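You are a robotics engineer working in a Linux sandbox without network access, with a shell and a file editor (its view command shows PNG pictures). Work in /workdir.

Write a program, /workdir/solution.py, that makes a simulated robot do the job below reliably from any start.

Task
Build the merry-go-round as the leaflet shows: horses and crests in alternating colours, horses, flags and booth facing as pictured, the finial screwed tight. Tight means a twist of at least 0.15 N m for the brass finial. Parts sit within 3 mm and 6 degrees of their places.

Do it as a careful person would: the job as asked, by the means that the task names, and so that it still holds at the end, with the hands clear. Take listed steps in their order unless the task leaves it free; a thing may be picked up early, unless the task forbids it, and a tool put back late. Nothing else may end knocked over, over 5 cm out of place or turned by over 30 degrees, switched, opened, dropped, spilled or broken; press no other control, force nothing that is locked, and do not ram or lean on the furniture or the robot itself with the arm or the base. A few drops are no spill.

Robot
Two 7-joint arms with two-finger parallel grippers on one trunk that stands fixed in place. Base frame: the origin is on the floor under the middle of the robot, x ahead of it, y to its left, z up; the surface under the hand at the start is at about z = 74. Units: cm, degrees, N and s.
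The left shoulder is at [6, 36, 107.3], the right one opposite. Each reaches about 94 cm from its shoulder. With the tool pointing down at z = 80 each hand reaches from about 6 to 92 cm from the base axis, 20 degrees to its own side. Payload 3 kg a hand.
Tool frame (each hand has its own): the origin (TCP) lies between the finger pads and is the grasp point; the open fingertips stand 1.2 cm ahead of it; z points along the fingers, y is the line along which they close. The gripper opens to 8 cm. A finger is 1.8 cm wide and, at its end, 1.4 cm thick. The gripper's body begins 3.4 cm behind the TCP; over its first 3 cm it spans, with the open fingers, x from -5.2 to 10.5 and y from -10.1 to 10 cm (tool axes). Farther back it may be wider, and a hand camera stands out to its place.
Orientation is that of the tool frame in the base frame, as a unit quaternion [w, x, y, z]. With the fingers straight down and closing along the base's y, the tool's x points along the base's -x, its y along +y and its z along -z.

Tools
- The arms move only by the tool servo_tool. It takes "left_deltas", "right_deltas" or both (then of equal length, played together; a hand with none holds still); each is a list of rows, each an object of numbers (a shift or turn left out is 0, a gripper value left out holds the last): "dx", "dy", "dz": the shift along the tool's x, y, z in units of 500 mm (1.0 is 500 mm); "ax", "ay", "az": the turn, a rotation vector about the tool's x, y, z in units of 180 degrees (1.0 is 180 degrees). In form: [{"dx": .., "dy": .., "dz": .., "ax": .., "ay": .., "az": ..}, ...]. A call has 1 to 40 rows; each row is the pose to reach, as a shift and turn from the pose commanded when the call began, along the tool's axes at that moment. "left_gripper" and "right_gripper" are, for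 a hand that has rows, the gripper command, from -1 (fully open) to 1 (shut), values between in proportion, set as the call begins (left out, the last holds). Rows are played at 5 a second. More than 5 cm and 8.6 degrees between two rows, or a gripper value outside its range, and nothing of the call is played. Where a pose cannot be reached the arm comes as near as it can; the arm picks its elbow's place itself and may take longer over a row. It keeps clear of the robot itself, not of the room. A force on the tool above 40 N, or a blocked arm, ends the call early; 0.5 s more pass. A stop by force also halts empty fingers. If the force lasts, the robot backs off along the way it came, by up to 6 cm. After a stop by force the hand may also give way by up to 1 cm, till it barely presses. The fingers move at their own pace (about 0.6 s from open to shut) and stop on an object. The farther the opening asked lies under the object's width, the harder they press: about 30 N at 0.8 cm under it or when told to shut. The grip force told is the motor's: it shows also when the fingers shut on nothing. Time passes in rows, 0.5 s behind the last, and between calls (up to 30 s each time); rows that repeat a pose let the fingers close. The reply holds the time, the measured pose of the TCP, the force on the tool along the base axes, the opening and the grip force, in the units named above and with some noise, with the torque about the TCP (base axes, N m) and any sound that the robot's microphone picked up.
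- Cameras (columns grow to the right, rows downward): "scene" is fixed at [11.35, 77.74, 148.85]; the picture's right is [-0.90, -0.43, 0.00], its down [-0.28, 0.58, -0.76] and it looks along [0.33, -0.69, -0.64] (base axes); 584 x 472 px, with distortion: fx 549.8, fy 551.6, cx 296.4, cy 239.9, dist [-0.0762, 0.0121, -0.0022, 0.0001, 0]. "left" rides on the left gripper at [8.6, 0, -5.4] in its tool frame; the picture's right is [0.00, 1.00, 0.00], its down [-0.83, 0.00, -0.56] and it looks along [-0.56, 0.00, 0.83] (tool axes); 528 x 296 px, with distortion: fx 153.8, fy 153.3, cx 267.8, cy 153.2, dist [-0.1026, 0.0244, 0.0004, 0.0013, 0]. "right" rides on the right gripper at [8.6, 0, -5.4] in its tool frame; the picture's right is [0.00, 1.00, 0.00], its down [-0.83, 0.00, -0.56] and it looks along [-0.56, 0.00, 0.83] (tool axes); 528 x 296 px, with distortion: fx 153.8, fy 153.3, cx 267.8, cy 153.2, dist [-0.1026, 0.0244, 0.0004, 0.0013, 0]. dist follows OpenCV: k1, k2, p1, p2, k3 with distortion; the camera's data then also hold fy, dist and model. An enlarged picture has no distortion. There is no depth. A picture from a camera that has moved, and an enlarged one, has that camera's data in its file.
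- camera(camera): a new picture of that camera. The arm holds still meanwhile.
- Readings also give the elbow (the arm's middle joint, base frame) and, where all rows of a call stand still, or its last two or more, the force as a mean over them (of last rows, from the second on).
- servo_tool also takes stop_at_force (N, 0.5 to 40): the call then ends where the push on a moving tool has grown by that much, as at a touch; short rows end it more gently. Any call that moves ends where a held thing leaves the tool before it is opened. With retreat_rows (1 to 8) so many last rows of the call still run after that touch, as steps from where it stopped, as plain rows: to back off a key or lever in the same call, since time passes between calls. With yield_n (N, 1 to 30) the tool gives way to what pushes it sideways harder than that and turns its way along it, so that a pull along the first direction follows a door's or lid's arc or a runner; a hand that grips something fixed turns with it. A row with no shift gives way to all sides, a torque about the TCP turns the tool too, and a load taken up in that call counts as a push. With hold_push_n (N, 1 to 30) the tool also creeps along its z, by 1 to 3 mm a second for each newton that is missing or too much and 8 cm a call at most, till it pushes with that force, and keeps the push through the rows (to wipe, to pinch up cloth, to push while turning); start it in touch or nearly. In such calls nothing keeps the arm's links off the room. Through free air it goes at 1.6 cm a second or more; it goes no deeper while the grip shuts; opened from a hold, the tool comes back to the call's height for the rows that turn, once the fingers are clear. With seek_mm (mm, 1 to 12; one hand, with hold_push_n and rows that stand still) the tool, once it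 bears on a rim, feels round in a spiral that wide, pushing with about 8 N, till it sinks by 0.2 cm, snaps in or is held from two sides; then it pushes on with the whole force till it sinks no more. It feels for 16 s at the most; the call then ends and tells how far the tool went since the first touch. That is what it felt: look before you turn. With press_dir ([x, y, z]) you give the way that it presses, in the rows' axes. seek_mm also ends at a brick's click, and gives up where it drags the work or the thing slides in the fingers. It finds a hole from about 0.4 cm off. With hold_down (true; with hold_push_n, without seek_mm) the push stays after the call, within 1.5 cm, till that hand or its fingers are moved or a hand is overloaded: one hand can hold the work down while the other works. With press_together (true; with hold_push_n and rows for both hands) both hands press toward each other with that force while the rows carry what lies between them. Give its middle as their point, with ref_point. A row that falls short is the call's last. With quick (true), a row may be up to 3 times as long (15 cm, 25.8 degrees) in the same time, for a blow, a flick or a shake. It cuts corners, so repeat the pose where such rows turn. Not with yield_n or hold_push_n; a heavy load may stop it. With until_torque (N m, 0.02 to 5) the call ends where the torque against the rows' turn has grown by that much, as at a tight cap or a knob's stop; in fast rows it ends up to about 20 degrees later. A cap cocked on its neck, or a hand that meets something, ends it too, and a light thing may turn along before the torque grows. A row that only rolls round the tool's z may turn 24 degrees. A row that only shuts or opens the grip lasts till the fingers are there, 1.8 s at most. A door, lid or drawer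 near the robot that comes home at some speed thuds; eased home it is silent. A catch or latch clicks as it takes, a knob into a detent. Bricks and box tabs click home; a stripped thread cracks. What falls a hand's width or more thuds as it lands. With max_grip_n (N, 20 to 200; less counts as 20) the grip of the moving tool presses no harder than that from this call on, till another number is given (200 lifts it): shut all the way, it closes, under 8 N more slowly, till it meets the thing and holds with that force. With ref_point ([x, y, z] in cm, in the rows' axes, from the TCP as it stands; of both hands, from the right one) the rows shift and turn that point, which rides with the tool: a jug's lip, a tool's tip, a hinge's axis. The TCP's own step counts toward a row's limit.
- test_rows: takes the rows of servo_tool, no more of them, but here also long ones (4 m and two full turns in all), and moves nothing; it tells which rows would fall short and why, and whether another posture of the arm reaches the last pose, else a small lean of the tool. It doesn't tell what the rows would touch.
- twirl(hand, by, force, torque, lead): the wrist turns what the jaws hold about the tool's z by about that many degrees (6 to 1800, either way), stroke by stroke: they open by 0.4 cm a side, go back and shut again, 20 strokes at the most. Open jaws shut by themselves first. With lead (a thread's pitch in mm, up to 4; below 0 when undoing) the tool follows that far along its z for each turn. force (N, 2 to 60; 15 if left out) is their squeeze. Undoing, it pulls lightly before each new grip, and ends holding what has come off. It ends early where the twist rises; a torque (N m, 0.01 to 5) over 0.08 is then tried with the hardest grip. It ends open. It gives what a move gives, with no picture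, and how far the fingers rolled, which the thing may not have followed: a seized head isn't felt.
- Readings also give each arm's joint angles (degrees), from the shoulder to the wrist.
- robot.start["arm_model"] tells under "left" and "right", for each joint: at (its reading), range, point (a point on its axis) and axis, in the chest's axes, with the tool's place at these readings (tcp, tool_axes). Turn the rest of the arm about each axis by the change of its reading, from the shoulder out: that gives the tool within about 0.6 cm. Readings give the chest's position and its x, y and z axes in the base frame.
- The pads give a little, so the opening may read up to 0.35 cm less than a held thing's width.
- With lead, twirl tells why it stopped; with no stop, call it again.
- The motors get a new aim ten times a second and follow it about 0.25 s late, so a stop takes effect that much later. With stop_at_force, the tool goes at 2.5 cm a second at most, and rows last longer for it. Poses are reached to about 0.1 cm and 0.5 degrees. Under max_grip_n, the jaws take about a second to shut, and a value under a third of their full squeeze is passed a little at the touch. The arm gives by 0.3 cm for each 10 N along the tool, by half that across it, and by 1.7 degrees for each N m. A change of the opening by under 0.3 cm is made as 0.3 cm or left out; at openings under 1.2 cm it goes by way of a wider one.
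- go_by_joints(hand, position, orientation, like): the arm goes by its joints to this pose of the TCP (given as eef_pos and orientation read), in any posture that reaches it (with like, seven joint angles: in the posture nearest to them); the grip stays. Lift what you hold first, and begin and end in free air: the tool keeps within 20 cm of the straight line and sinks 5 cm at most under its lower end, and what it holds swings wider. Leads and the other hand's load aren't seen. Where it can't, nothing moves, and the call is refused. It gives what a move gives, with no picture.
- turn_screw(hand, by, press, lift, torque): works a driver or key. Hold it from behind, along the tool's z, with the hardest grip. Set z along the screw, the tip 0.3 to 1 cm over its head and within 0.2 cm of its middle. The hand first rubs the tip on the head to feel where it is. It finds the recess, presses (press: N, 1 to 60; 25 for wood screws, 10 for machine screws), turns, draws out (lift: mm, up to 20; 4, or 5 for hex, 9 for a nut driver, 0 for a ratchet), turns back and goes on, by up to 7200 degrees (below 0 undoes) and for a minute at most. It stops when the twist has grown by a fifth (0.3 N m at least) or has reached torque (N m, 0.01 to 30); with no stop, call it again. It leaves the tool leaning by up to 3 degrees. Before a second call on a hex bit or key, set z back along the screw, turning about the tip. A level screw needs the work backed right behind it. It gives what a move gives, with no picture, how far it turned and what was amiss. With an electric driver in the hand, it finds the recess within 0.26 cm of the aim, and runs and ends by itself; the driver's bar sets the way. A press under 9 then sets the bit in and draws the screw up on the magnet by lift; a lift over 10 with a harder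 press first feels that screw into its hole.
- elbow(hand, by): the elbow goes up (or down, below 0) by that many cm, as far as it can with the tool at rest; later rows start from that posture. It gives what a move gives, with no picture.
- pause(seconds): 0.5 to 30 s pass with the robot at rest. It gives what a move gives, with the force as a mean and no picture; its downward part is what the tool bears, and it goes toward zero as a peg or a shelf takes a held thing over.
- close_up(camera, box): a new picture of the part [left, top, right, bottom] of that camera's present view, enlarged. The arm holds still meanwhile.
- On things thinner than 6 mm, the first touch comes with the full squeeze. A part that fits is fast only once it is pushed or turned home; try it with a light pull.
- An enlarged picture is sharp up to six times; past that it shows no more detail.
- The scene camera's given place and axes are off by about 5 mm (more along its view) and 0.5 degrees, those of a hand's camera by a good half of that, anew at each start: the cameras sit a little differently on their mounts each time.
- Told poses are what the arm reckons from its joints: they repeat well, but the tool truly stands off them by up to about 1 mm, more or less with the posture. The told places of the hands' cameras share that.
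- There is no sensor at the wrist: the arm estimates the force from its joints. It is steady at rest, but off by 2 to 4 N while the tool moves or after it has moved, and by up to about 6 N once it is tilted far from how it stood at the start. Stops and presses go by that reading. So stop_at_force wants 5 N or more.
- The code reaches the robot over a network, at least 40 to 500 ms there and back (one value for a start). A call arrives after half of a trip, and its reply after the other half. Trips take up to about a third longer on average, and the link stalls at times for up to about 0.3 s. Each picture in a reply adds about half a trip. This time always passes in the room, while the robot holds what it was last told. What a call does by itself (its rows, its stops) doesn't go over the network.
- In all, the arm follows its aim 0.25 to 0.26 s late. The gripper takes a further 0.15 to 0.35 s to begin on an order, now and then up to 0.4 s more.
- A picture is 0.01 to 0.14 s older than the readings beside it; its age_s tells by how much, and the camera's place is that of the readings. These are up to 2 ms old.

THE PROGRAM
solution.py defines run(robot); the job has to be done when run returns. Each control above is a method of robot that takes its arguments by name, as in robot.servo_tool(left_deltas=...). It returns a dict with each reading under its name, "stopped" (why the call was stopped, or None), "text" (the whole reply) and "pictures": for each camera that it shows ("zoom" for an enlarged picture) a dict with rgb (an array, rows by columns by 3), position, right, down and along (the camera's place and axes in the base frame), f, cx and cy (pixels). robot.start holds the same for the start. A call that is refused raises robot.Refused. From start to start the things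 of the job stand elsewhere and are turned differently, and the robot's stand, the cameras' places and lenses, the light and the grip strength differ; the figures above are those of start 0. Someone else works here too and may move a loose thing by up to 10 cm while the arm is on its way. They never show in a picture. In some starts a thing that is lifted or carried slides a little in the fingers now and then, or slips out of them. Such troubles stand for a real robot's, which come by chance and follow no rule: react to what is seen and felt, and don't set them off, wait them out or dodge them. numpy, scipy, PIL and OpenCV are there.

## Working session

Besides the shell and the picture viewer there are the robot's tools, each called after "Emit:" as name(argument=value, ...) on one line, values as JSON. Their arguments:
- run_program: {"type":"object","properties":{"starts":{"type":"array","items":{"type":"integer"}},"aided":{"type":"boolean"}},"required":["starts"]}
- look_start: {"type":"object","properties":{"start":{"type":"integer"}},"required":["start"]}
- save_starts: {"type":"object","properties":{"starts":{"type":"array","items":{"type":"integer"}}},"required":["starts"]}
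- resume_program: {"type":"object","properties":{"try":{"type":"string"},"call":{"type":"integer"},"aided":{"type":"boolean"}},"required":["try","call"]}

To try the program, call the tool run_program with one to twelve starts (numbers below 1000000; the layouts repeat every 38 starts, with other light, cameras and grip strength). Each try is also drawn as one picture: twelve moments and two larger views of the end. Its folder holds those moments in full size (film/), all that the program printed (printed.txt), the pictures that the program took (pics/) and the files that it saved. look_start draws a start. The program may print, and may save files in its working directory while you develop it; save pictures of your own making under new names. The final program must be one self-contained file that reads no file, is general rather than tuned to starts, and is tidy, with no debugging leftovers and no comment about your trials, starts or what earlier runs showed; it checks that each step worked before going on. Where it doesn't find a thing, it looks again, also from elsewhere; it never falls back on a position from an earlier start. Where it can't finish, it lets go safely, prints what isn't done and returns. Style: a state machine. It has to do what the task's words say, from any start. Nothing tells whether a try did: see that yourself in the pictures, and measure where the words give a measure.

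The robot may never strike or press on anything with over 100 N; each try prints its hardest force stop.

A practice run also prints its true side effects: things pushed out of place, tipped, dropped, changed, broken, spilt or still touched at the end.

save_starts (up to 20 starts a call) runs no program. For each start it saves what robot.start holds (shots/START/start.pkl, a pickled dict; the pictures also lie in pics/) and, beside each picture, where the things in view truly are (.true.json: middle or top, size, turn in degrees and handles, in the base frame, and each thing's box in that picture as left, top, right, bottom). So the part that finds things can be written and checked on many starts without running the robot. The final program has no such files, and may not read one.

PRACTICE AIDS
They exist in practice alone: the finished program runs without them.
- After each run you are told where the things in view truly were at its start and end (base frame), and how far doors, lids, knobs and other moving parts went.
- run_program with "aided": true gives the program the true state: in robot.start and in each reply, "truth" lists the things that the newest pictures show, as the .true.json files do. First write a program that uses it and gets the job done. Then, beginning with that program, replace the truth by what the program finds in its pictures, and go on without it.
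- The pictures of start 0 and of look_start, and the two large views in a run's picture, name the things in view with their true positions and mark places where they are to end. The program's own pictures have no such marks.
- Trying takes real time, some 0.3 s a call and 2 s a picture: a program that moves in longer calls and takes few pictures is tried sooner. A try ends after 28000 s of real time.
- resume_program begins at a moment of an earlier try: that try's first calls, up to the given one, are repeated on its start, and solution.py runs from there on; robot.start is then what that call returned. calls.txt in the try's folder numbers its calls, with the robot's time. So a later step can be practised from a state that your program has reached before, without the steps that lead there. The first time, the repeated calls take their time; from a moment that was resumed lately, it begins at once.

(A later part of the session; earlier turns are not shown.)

View /workdir/pics/a.png

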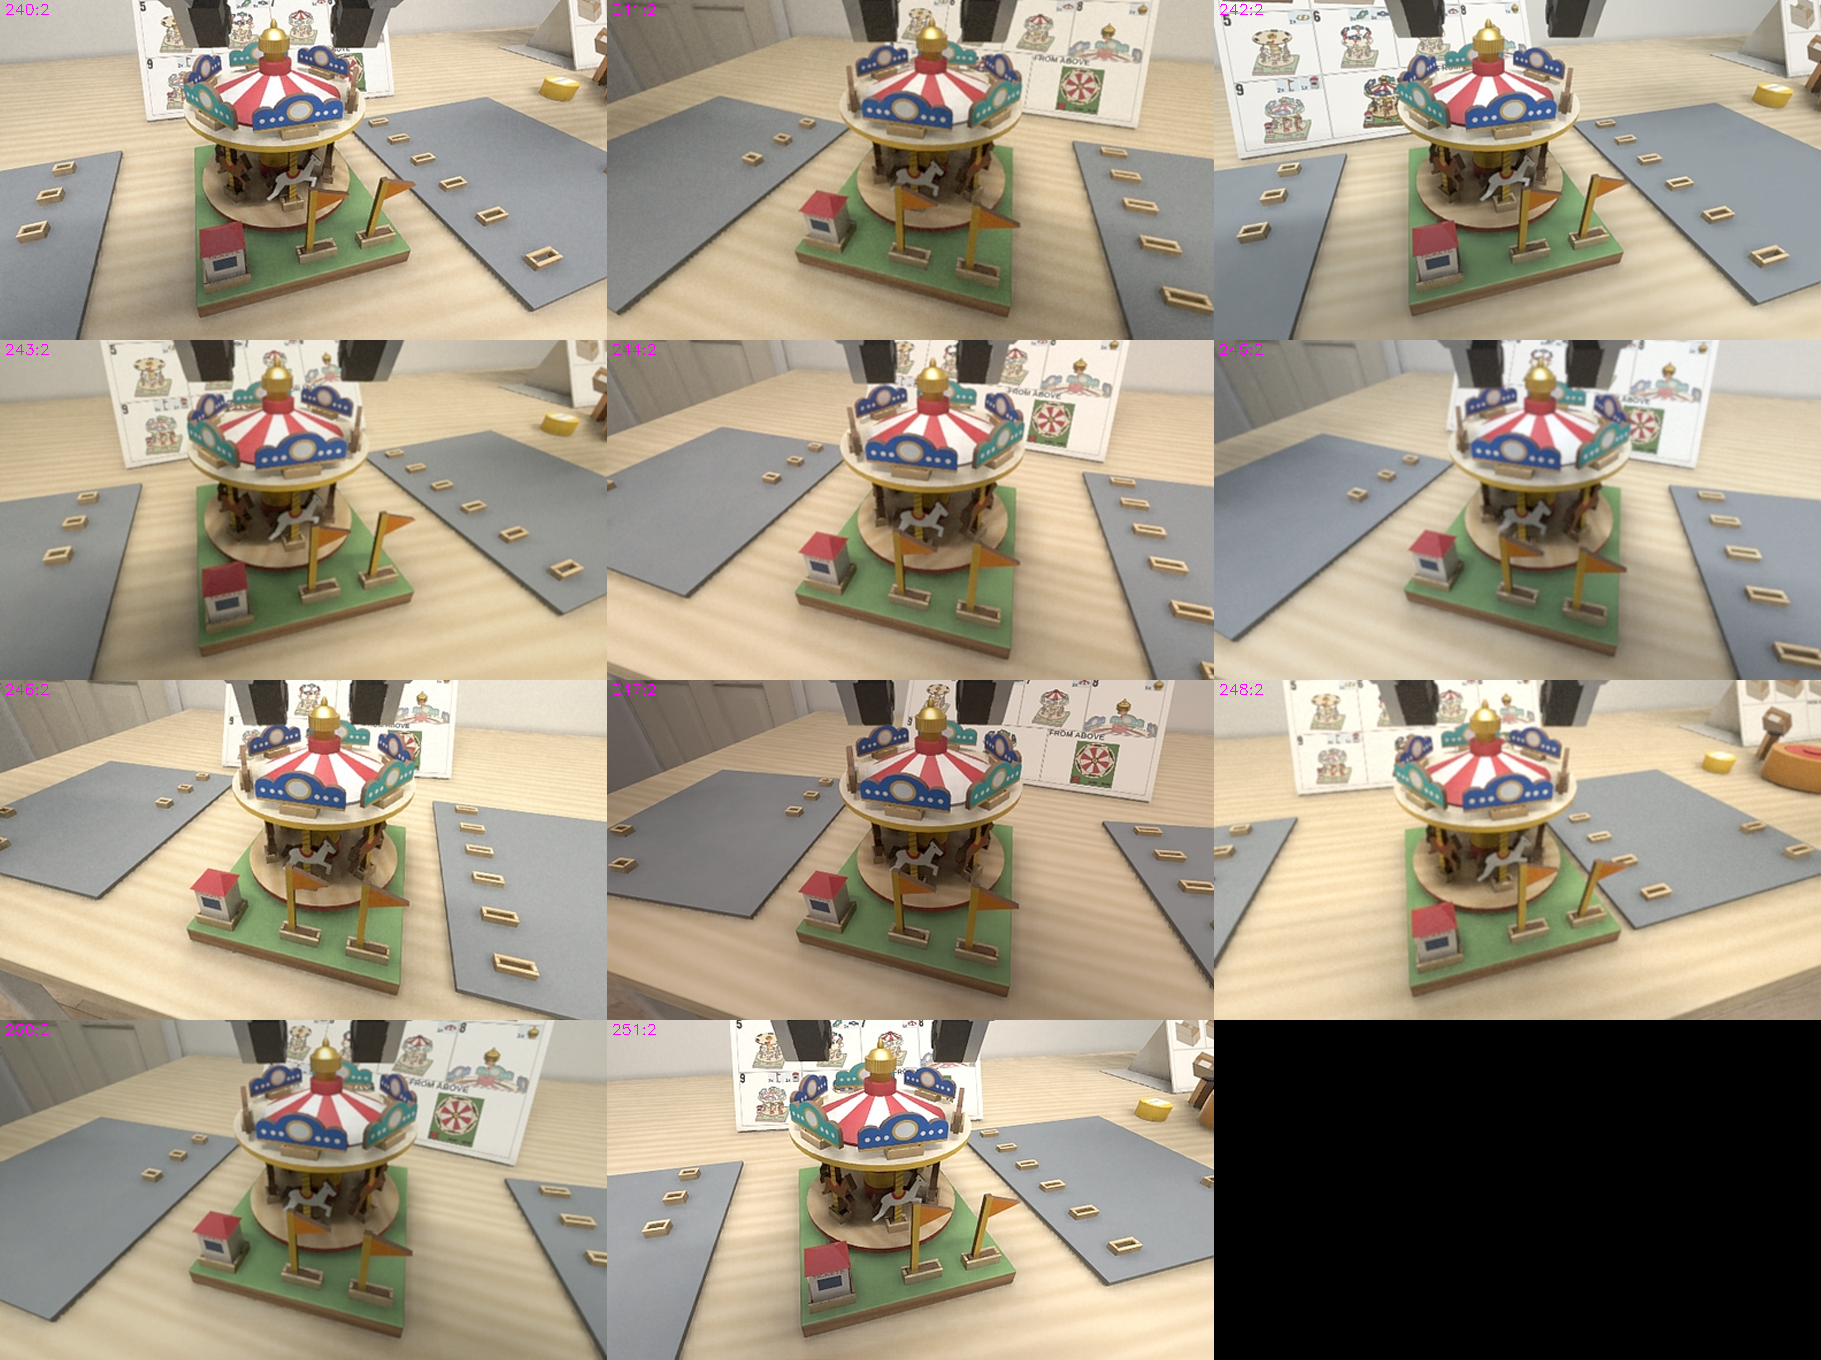

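View /workdir/pics/leaf.png

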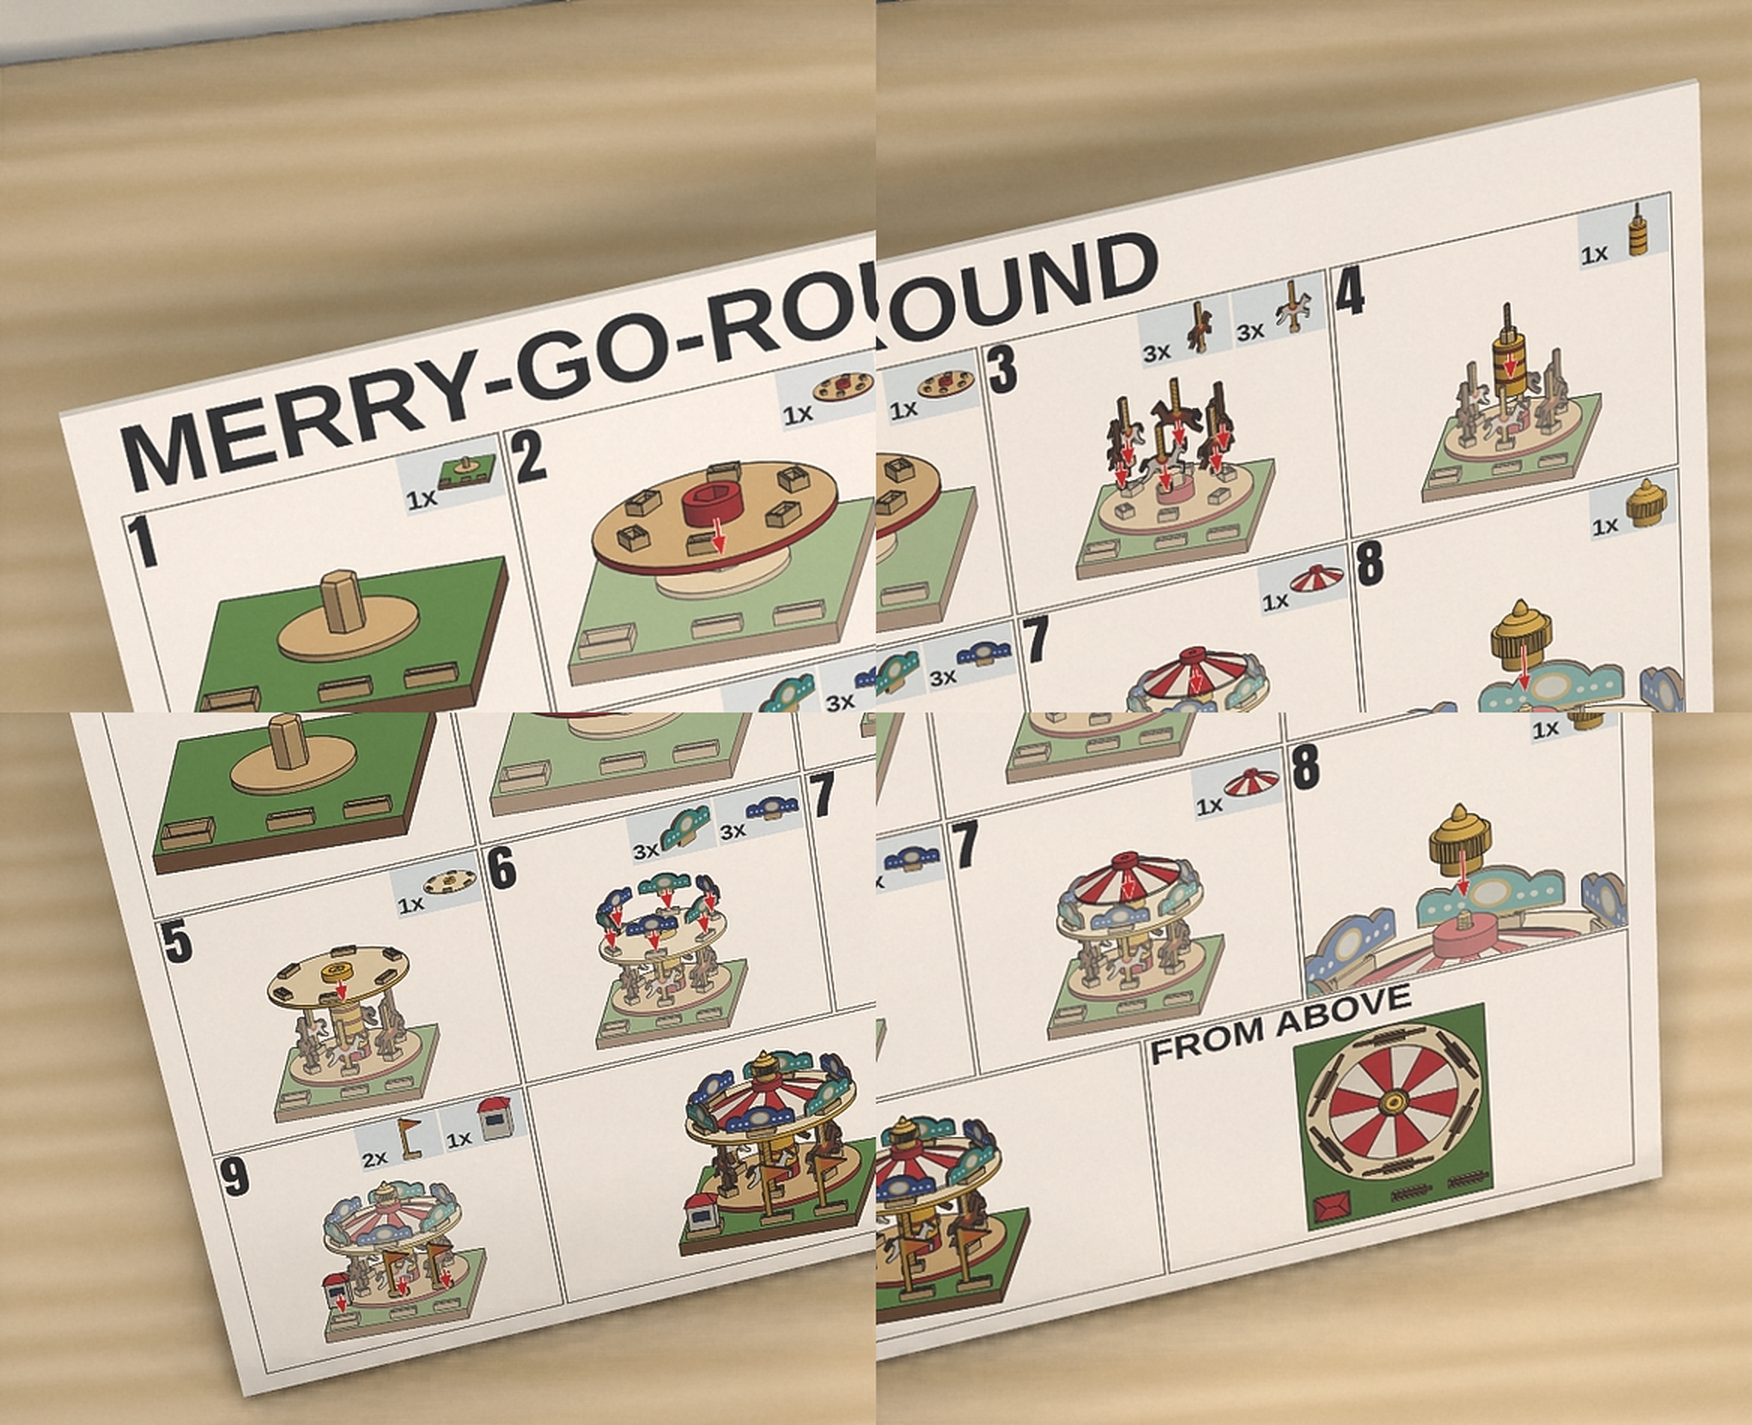

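```bash
cd /workdir && cmp solution.py dev/final_045.py && echo same && cat src/*.py | cmp - solution.py && echo same_src && wc -l solution.py && ps aux | grep -v grep | grep -E "mem.txt|sleep" | head; ls -d */ ; ls tries 2>/dev/null | tail -15
```

```text
same
same_src
2524 solution.py
agent    19532  0.0  0.0   7696  3440 ?        S    00:55   0:00 sleep 20
data/
dev/
old/
pics/
runs/
shots/
src/
start0/
```

```bash
cd /workdir && ls runs | tail -14; ls runs/045_start247; grep -n -i -E "stop|force" runs/045_start247/calls.txt | cut -c1-220 | head -20; cat runs/045_start247/printed.txt | tail -20; ps -ef | grep -v grep | grep -E "sleep|bash" | cut -c1-160
```

```text
044_start238
044_start239
045_start240
045_start241
045_start242
045_start243
045_start244
045_start245
045_start246
045_start247
045_start248
045_start249
045_start250
045_start251
calls.txt
film
film.png
pics
printed.txt
solution.py
The merry-go-round is built and its finial is tight.
agent      444   443  0 Dec25 ?        00:00:01 bash /dev/fd/3
agent    10120     1  0 Dec25 ?        00:00:01 bash /dev/fd/3
agent    19532 10120  0 00:55 ?        00:00:00 sleep 20
agent    19563   444  0 00:56 ?        00:00:00 bash /dev/fd/3
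agent    19564 19563  0 00:56 ?        00:00:00 bash /dev/fd/3
```

```bash
cd /workdir && kill 10120 19532 2>/dev/null; wc -l runs/045_start24[0-9]/calls.txt; head -8 runs/045_start247/calls.txt | cut -c1-250; awk '{print $2,$3,$4}' runs/045_start247/calls.txt | awk '{print $NF}' | sort | uniq -c | sort -rn | head; ls runs/045_start247/pics | wc -l; ls runs/045_start247/film
```

```text
   685 runs/045_start240/calls.txt
   799 runs/045_start241/calls.txt
   748 runs/045_start242/calls.txt
   827 runs/045_start243/calls.txt
   812 runs/045_start244/calls.txt
   737 runs/045_start245/calls.txt
   817 runs/045_start246/calls.txt
   870 runs/045_start247/calls.txt
   697 runs/045_start248/calls.txt
   615 runs/045_start249/calls.txt
  7607 total
1 2.2 s test_rows
2 5.1 s servo_tool
3 5.2 s test_rows
4 9.0 s servo_tool
5 9.1 s close_up
6 9.2 s test_rows
7 11.9 s servo_tool
8 12.0 s close_up
    467 servo_tool
    240 close_up
    136 test_rows
     20 camera
      7 go_by_joints
526
00_0s.png
01_39s.png
02_122s.png
03_182s.png
04_256s.png
05_362s.png
06_564s.png
07_777s.png
08_963s.png
09_1127s.png
10_1394s.png
11_1598s.png
```

View /workdir/runs/045_start247/film.png

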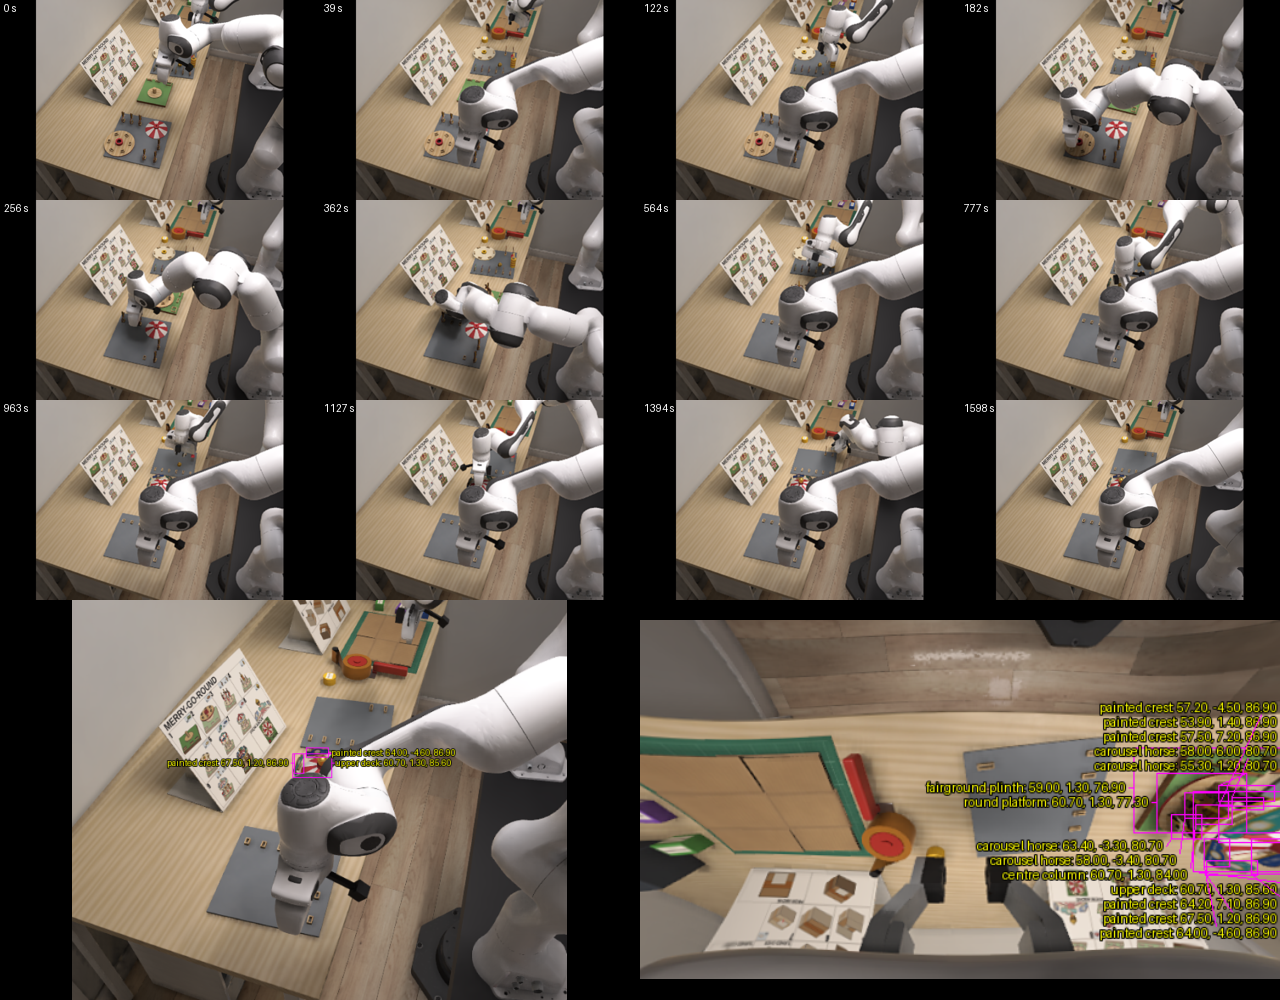

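```bash
cd /workdir && cat dev/tail.py | head -150; cat dev/cfg.txt; wc -l src/*.py
```

```text
# ======================= development harness
import pickle, time, os, io, traceback
np.set_printoptions(precision=2,suppress=True,linewidth=200)
LOGF=open('log.txt','w',buffering=1)
def log(*a): print(*a,file=LOGF)
KINDS={k.name:k for k in [MAT,LEAFLET,HORSE_HOLDER,CREST_HOLDER,FLAG_HOLDER,PLINTH,PLATFORM,DECK,CANOPY,COLUMN,*HORSES,*CRESTS,FINIAL,BOOTH,FLAG]}
LAST=['']
class Proxy:
    def __init__(s,robot): s.r=robot; s.n=0; s.start=robot.start; s.Refused=robot.Refused; s.truth=robot.start.get('truth')
    def __getattr__(s,name):
        f=getattr(s.r,name)
        def g(**k):
            s.n+=1
            try: r=f(**k)
            except s.Refused as e:
                log('  #%d %s REFUSED %s'%(s.n,name,e)); raise
            if r.get('truth'): s.truth=r['truth']
            LAST[0]=r.get('text','')
            if name not in('camera','close_up','test_rows'):
                h=k.get('hand') or ('left' if 'left_deltas' in k else 'right')
                log('  #%d %s %s rows %d t %.0f pos'%(s.n,name,h[0],len(k.get(h+'_deltas',[])),r.get('clock',0)),np.array(r[h+'_eef_pos']),'F',np.array(r[h+'_force']).round(1),'Tz %.2f'%r[h+'_torque'][2],'gap',r[h+'_finger_gap'],'gf',r[h+'_grip_force'],'J',np.array(r[h+'_joint angles']).round().astype(int),('STOP '+str(r['stopped'])) if r['stopped'] else '',' '.join(l for l in r['text'].split('\n') if not l.startswith(('left_','right_','clock','chest')))[:300] if (name!='servo_tool' or r['stopped'] or 'sound' in r['text']) else '')
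            return r
        return g
class Pk(pickle.Pickler):
    def persistent_id(s,o):
        if isinstance(o,Kind): return ('k',o.name)
        if isinstance(o,Proxy): return ('r',0)
        if isinstance(o,State): return ('s',o.name)
        if isinstance(o,type) and globals().get(o.__name__) is o: return ('c',o.__name__)
def unpickle(path,robot):
    class U(pickle.Unpickler):
        def persistent_load(s,p): return {'k':lambda:KINDS[p[1]],'r':lambda:robot,'s':lambda:State[p[1]],'c':lambda:globals()[p[1]]}[p[0]]()
    return U(open(path,'rb')).load()
NV=[0]; JOB=[None]
_view_of=Arm.view_of
def view_of(self,picture):
    v=_view_of(self,picture); v.n=self.robot.n if self.robot.n else -1-(self.name=='right')
    pic={k:picture[k] for k in ('f','fy','cx','cy','dist') if k in picture}
    with open('views.pkl','ab') as f: pickle.dump(dict(n=v.n,hand=self.name,pic=pic,png=cv2.imencode('.png',v.rgb)[1],tool=v.tool,gap=v.gap,mount=v.mount,cast=v.cast,joints=self.joints,truth=self.robot.truth),f)
    return v
Arm.view_of=view_of
TN={'plinth':'plinth','platform':'platform','horse':'horse','column':'column','deck':'deck','crest':'crest','finial':'finial','booth':'booth','flag':'flag','canopy':'canopy'}
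def versus(thing):
    T=[t for t in (JOB[0].robot.truth or []) if thing.kind.name.split()[-1] in t['name']]
    if not T: return ''
    t=min(T,key=lambda t:norm(thing.middle-t['centre']))
    return 'TRUE err %s yaw %.1f tilt %s'%(thing.middle-t['centre'],wrap(yaw_of(thing.pose)-t['yaw'],thing.kind.period),t.get('tilt'))
_locate=World.locate
def locate(self,thing,views,spread,poses=None,**o):
    before=thing.pose; t=time.process_time(); f=_locate(self,thing,views,spread,poses,**o)
    fr=o.get('frame'); fr=shift(*thing.middle) if fr is None else fr
    log('    fit %-11s v%s s%.2f e %.2f p %.2f n %4.0f%s'%(thing.kind.name,[v.n for v in views],spread[0],f.edges,f.paint,f.support,'' if f.is_fair else ' BAD'),'d',untwist(inv(fr)@f.pose@inv(before)@fr) if f.pose is not None else None,'lean %.1f'%tilt_of(f.pose) if f.pose is not None and thing.kind.holder else '',versus(thing),'%.1fs'%(time.process_time()-t))
    with open('fits.pkl','ab') as g: pickle.dump(dict(views=[v.n for v in views],kind=thing.kind.name,before=before,pose=f.pose,world=[(x.kind.name,x.pose,x.rides_on(thing)) for x in self.things]),g)
    return f
World.locate=locate
_gather=World.gather
def gather(self,kinds,count,views,centre,reach,askew=False):
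    t=time.process_time(); got=_gather(self,kinds,count,views,centre,reach,askew)
    log('  gather',kinds[0].name,'%d/%d'%(len(got),count),'%.0fs'%(time.process_time()-t))
    for g in got: log('      ',g.kind.name,g.middle,'yaw %.0f tilt %.0f'%(yaw_of(g.pose),tilt_of(g.pose)),versus(g))
    return got
World.gather=gather
_find_route=find_route
_cf=Arm.can_follow
def can_follow(self,poses):
    r=_cf(self,poses)
    if not r: log("  CANT follow",len(poses),LAST[0][:260].replace("\n"," "))
    return r
Arm.can_follow=can_follow
def find_route(world,arm,goal,gap):
    r=_find_route(world,arm,goal,gap)
    if r is None: log('  NO ROUTE',arm.name,goal[:3,3],'yaw %.0f tilt %.0f'%(wrap(yaw_of(goal)-180),180-tilt_of(goal)))
    return r
_rib=rib_shift
def rib_shift(*a):
    r=_rib(*a); log('  ribs %.1f height %.2f'%(r,JOB[0].height())); return r
_fm=find_mount
def find_mount(*a):
    m,f=_fm(*a); log('  mount',untwist(inv(MOUNT)@m),'e %.2f p %.2f'%(f.edges,f.paint)); return m,f
def run(robot):
    px=Proxy(robot); cfg=eval(open('/workdir/dev/cfg.txt').read())
    if cfg.get('resume'):
        job,state,px.n=unpickle(cfg['resume'],px)
        for arm in job.arms.values(): arm.readings.update(robot.start)
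        for q in job.seats: q.__dict__.setdefault('pinches',0)
        for k,v in vars(Job(Proxy(type('R',(),dict(start={**job.arms['left'].readings,'pictures':{n:a.lens for n,a in job.arms.items()}},Refused=None))))).items(): job.__dict__.setdefault(k,v)
    else: job,state=Job(px),State.FIND_PLINTH
    JOB[0]=job; os.makedirs('st',exist_ok=True); t0=time.time()
    try:
        if cfg.get('hook'): exec(open(cfg['hook']).read(),globals()); state=hook(job,state)
        while state is not State.DONE:
            for arm in job.arms.values():
                for k in ('pictures','truth','text'): arm.readings.pop(k,None)
                arm.lens={**arm.lens,'rgb':np.broadcast_to(np.uint8(0),arm.lens['rgb'].shape)}
            if state in (State.PLAN,State.ALIGN,State.SCREW,State.SEARCH,State.INSPECT,State.CARRY,State.PUT_BACK,State.SURVEY,State.RECOVER,State.STRAIGHTEN,State.EASE_BACK):
                with open('st/%04d_%s.pkl'%(px.n,state.name),'wb') as f: vs=job.move and job.move.views; job.move and setattr(job.move,'views',[]); Pk(f).dump((job,state,px.n)); job.move and setattr(job.move,'views',vs)
            if state.name==cfg.get('until') or sum(s.thing is not None for s in job.seats)>=cfg.get('seats',99) or time.time()-t0>cfg.get('limit',2400): break
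            m=job.move; t=time.process_time()
            log('%s call %d real %.0f'%(state.name,px.n,time.time()-t0),*(() if state is not State.APPROACH else (m.thing.kind.name,m.arm.name,'seat' if m.seat in job.seats else 'REST','at',m.thing.middle,'yaws %.0f %.0f leans %.0f %.0f cost %.2f %s'%(wrap(yaw_of(m.pick)-180),wrap(yaw_of(m.place)-180),180-tilt_of(m.pick),180-tilt_of(m.place),m.cost,m.posture))))
            STATE[0]=state.name
            if state is State.STRAIGHTEN: log('  PINCH',job.seats.index(m.seat),m.arm.name,'yaw %.0f lean %.0f cost %.1f'%(wrap(yaw_of(m.place)-180),180-tilt_of(m.place),m.cost))
            if state is State.PLAN and cfg.get('skip'):
                q=job.next_seat()
                if q and q.attempts>=cfg['skip'] and (q.kind.holder or q.kind is BOOTH): log('  SKIP',q.kind.name); print('SKIP',q.kind.name); job.seats.remove(q); job.missing=[]
            try: state=getattr(job,state.name.lower())()
            except Dropped: state=State.RECOVER
    except Exception:
        log(traceback.format_exc()); print('CRASH',traceback.format_exc()[-300:])
    job.report(); print('seated',sum(s.thing is not None for s in job.seats),'attempts',''.join('%x'%s.attempts for s in job.seats),'pinches',''.join('%x'%s.pinches for s in job.seats),'calls',px.n,'real %.0f cpu %.0f'%(time.time()-t0,time.process_time()),'MB',__import__('resource').getrusage(0).ru_maxrss//1024)
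    if cfg.get('after'): exec(open(cfg['after']).read(),globals()); after(job)
# ---- deliberate drops
CFG=eval(open('/workdir/dev/cfg.txt').read()); STATE=['']; DROPS=[None]
_fly=Job.fly
def fly(self,arm,goal,gap=None):
    if DROPS[0] is None:
        import re; m=re.search(r'start(\d+)',os.getcwd()); log('  cwd',os.getcwd()) if not m else 0
        DROPS[0]=dict(CFG.get('drops',{}).get(int(m[1]) if m else -1,{}))
    k=self.seats.index(self.move.seat) if self.move and self.move.seat in self.seats else None
    if arm.load and k in DROPS[0] and STATE[0]=='CARRY':
        route=find_route(self.world,arm,goal,arm.gap)
        if route:
            share=DROPS[0].pop(k); arm.play(route[:max(1,int(share*len(route)))]); log('  DROP',arm.load.kind.name,arm.load.middle,'over',arm.load.skin[:,2].min()-self.world.table)
            arm.play([arm.aim],gap=arm.gap+1.0); arm.play([arm.aim]*2,gap=0.0)
    return _fly(self,arm,goal,gap)
Job.fly=fly
{'limit':3600,'skip':12,'drops':{228:{7:0.5,10:0.6},229:{7:0.3,13:0.5},230:{9:0.7,14:0.4},231:{11:0.5,12:0.7},232:{7:0.7,18:0.5},233:{3:0.6,13:0.8},234:{10:0.3,14:0.7},235:{6:0.7,12:0.5},236:{9:0.5,19:0.7},237:{7:0.15,11:0.8},238:{13:0.6,14:0.6},239:{5:0.5,17:0.6}}}
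    20 src/00_head.py
   230 src/10_geo.py
   283 src/15_parts.py
   311 src/20_fit.py
   239 src/30_arm.py
   326 src/40_world.py
   484 src/50_plan.py
   631 src/60_job.py
  2524 total
```

```bash
cd /workdir && cat src/00_head.py src/30_arm.py
```

```text
"""Builds the toy merry-go-round of the leaflet with two arms and their hand cameras.

Every part has a small model. Parts are found by colour, and their poses are measured by fitting
the models' edges to enlarged pictures: before each grasp, in the hand over the seat, and again
once let go. A state machine takes the parts to their seats in the leaflet's order.

Lengths are in cm and angles in degrees. A pose is a 4 x 4 matrix. A part's frame has its origin
in the middle of its underside, with z up and x to the right as one looks at its front.
"""
from contextlib import suppress
from dataclasses import dataclass, field, replace
from enum import Enum, auto
from functools import cached_property, lru_cache
from itertools import islice, product

import cv2
import numpy as np
from scipy.ndimage import gaussian_filter1d, maximum_filter
from scipy.spatial import Delaunay, cKDTree
from scipy.spatial.transform import Rotation


# ---------------------------------------------------------------- arms

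SIDE = {"left": 1, "right": -1}
MOUNT = shift(8.6, 0, -5.5) @ turn(y=-34.2) @ turn(z=90)
ARM_LENGTH = 71.8
EMPTY_GAP = 0.12
ROW_UNITS = np.array([50.0, 50.0, 50.0, 180.0, 180.0, 180.0])


def finger_boxes(gap):
    """Rounded boxes in the tool's frame, as (pose, half sizes, radius)."""
    pieces = ((0.9, 0.0, 1.42, -0.8, 1.29, 0.45), (1.05, 0.65, 2.15, -2.0, -0.5, 0.2),
              (1.05, 0.5, 2.75, -3.6, -1.8, 0.2))
    return [(shift(0, side * (gap + y0 + y1) / 2, (z0 + z1) / 2), (x, (y1 - y0) / 2, (z1 - z0) / 2), radius)
            for side in (1, -1) for x, y0, y1, z0, z1, radius in pieces]


PALM = [(shift(z=-5.5), (2.3, 10.2, 2.1), 0.5), (shift(z=-8.25), (3.1, 10.2, 2.25), 0.5),
        (shift(-4.0, 0, -6.05), (1.35, 1.75, 1.95), 0.1)]
BRACKETS = [(shift(9.2, 0, -6.55) @ turn(y=-34.2), (1.15, 1.15, 2.15), 0.1),
            (shift(5.4, 0, -8.3) @ turn(y=-21), (3.0, 0.9, 0.9), 0.1),
            (shift(z=-17), (4.6, 4.6, 7.2), 2.0), (shift(0, 4.5, -13.5), (3.0, 4.5, 2.5), 1.0)]


def box_shape(boxes):
    return joined(prism(centred(2 * x, 2 * y), -z, z).at(pose) for pose, (x, y, z), _ in boxes)


@lru_cache
def hand_triangles(gap):
    return box_shape(finger_boxes(gap) + PALM).triangles


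def pad_shape(gap):
    """The finger pads, whose edges show where the camera sits on the hand."""
    arc = ring(0.5, 12)[:4] + (0.4, 0.79)
    pad = prism(np.array(mirrored([(0.9, -0.44), *arc])), -gap / 2 - 0.925, -gap / 2 - 0.012, crease=0)
    seam = line([(0.45, gap / 2 + 0.925), (-0.79, gap / 2 + 0.925)], 0.9, closed=False)
    pad = pad.at(turn(x=90)) + seam.at(turn(y=90))
    shanks = box_shape([box for box in finger_boxes(gap) if box[0][2, 3] < 0])
    return pad + pad.at(np.diag([1.0, -1.0, 1.0, 1.0])) + Shape(shanks.triangles)


def between(start, end, step, angle, long_way=False):
    """Poses from one to another, easing in and out, no farther apart than a step and an angle."""
    qz, qw = Rotation.from_matrix(end[:3, :3] @ start[:3, :3].T).as_quat()[2:]
    yaw = wrap(np.degrees(2 * np.arctan2(qz, qw)))
    lean = untwist(turn(z=-yaw) @ end @ inv(start))[3:]
    if long_way:
        yaw -= np.copysign(360, yaw)
    travel = end[:3, 3] - start[:3, 3]
    count = int(np.ceil(max(norm(travel) / step, (abs(yaw) + norm(lean)) / angle, 1)))
    speeds = np.r_[0.4, np.ones(count - 1), 0.6] if count > 1 else np.ones(1)
    poses = []
    for share in np.cumsum(speeds) / speeds.sum():
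        pose = turn(z=share * yaw) @ turn(*(share * lean)) @ start
        pose[:3, 3] = start[:3, 3] + share * travel
        poses.append(pose)
    return poses


class Chain:
    """An arm's joints, to tell beforehand where it can go."""

    def __init__(self, model, chest):
        self.at, self.range = np.array(model["at"]), np.array(model["range"])
        self.points, self.axes = np.array(model["point"]), unit(np.array(model["axis"]))
        self.rest = shift(*model["tcp"])
        self.rest[:3, :3] = Rotation.from_matrix(np.array(model["tool_axes"]).T).as_matrix()
        self.chest = chest
        tool, points, _ = self.forward(self.at)
        self.shoulder, self.wrist = points[1], carry(inv(tool), points[4])

    def forward(self, joints):
        """The tool's pose, and a point on each joint's axis with that axis."""
        frame, points, axes = self.chest, [], []
        for point, axis, angle in zip(self.points, self.axes, joints - self.at):
            points.append(carry(frame, point))
            axes.append(frame[:3, :3] @ axis)
            step = turn(*(axis * angle))
            step[:3, 3] = point - step[:3, :3] @ point
            frame = frame @ step
        return frame @ self.rest, np.array(points), np.array(axes)

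    def stretch(self, tool):
        """How far the wrist stands from the shoulder, at the least, for a pose of the tool."""
        x, y, z = carry(inv(tool), self.shoulder)
        return float(np.hypot(np.hypot(x, y) - norm(self.wrist[:2]), z - self.wrist[2]))

    def reaches(self, *tools):
        return max(map(self.stretch, tools)) < ARM_LENGTH

    def follow(self, pose, joints):
        """The joint angles for a pose that the least motion leads to, or None."""
        low, high = self.range.T
        for _ in range(12):
            tool, points, axes = self.forward(joints)
            error = np.r_[(pose[:3, 3] - tool[:3, 3]) / 30, np.radians(untwist(pose @ inv(tool))[3:])]
            if norm(error) < 0.005:
                return joints
            jacobian = np.c_[np.cross(axes, tool[:3, 3] - points) / 30, axes].T
            for _ in range(2):
                change = np.degrees(jacobian.T @ np.linalg.solve(jacobian @ jacobian.T + 1e-3 * np.eye(6), error))
                jacobian[:, ((joints <= low) & (change < 0)) | ((joints >= high) & (change > 0))] = 0
            joints = np.clip(joints + np.clip(change, -15, 15), low, high)
        return None

    def strain(self, joints):
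        """Grows from zero as joints near their limits or the arm stretches out."""
        slack = np.minimum(joints - self.range[:, 0], self.range[:, 1] - joints)
        slack[3] = min(2 * slack[3], (joints[3] - 30) / 2)
        return float((np.maximum(1 - slack / 20, 0) ** 2).sum())

    def trace(self, poses, joints):
        """The joint angles at each pose of a path, or None if the arm cannot follow it."""
        postures = []
        for pose in poses:
            joints = self.follow(pose, joints)
            if joints is None:
                return None
            postures.append(joints)
        return postures


class Dropped(Exception):
    """A part has left the fingers."""


class Arm:
    """One arm with its gripper and camera."""

    def __init__(self, robot, name, readings):
        self.robot, self.name, self.readings = robot, name, readings
        chest = shift(*readings["chest position"])
        chest[:3, :3] = np.array(readings["chest axes"]).T
        self.chain = Chain(robot.start["arm_model"][name], chest)
        self.lens = robot.start["pictures"][name]
        self.mount, self.cast = MOUNT, (0.0, 0.0)
        self.aim, self.load = self.pose, None

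    def read(self, key):
        return np.array(self.readings[f"{self.name}_{key}"], float)

    @property
    def pose(self):
        pose = shift(*self.read("eef_pos"))
        pose[:3, :3] = Rotation.from_quat(np.roll(self.read("orientation"), -1)).as_matrix()
        return pose

    @property
    def joints(self):
        return self.read("joint angles")

    @property
    def gap(self):
        return float(self.read("finger_gap"))

    def call(self, control, **arguments):
        reply = getattr(self.robot, control)(**arguments)
        self.readings.update(reply)
        if self.load and self.gap < EMPTY_GAP:
            self.aim = self.pose
            raise Dropped
        return reply

    def take(self, thing, local):
        self.load, thing.carrier, thing.local = thing, self, local

    def let_go(self, gap):
        if self.load:
            self.load.pass_to(None)
        self.load = None
        self.set_gap(gap)

    def act(self, control, **arguments):
        """Calls a control that moves the arm in its own way."""
        reply = self.call(control, hand=self.name, **arguments)
        self.aim = self.pose
        return reply

    def rows(self, poses):
        """Poses as the argument of a call. Its rows count from the last aim, and may turn past a half turn."""
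        steps = [np.zeros(6)]
        for pose in poses:
            step = untwist(inv(self.aim) @ pose)
            steps.append(min(step, step - np.r_[0, 0, 0, 360 * unit(step[3:])], key=lambda s: norm(s - steps[-1])))
        keys = "dx", "dy", "dz", "ax", "ay", "az"
        return {f"{self.name}_deltas": [dict(zip(keys, (step / ROW_UNITS).tolist())) for step in steps[1:]]}

    def can_follow(self, poses):
        with suppress(self.robot.Refused):
            return "every row is in reach" in self.robot.test_rows(**self.rows(poses[::-1 - len(poses) // 40][::-1]))
        return False

    def play(self, poses, gap=None, **options):
        """Goes through poses; tells why it stopped early, if it did."""
        while poses:
            count = next((i for i, pose in enumerate(poses) if i == 40 or apart(self.aim, pose)[1] > 165), len(poses))
            options.update(self.rows(poses[:count]))
            if gap is not None:
                options[f"{self.name}_gripper"] = float(np.clip(1 - gap / 4, -1, 1))
            stopped = self.call("servo_tool", **options)["stopped"]
            aim, poses = poses[count - 1], poses[count - 1:] if count < len(poses) else []
            self.aim = aim if not stopped and near(aim, self.pose, 0.12, 0.6) else self.pose
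            if stopped or not near(aim, self.pose, 0.8, 4):
                return stopped or "fell short"
        return None

    def move(self, *stops, step=2.0, angle=6.0, **options):
        """Goes straight from stop to stop and comes to rest."""
        poses = [self.aim]
        for stop in stops:
            poses += between(poses[-1], stop, step, angle)
        return self.play(poses[1:] + poses[-1:], **options)

    def set_gap(self, gap, **options):
        return self.play([self.aim] * 3, gap=gap, **options)

    def view_of(self, picture):
        """The camera's axes are told more finely than the tool's."""
        tool = self.pose
        axes = np.c_[picture["right"], picture["down"], picture["along"]]
        tool[:3, :3] = Rotation.from_matrix(axes @ MOUNT[:3, :3].T).as_matrix()
        return View(picture, tool, self.mount, self.gap, self.cast)

    def look(self):
        return self.view_of(self.call("camera", camera=self.name)["pictures"][self.name])

    def look_closely(self, points, margin=1.15):
        """An enlarged picture that holds these points of the base frame."""
        wide = View(self.lens, self.pose, self.mount, self.gap)
        pixels = np.clip(wide.project(np.reshape(points, (-1, 3))), 0, wide.size)
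        low, high = pixels.min(0), pixels.max(0)
        half = wide.size / 2 * np.clip(margin * ((high - low) / wide.size).max(), 1 / 6, 0.8)
        middle = np.clip((low + high) / 2, half, wide.size - half)
        box = np.round(np.r_[middle - half, middle + half]).astype(int).tolist()
        return self.view_of(self.call("close_up", camera=self.name, box=box)["pictures"]["zoom"])
```

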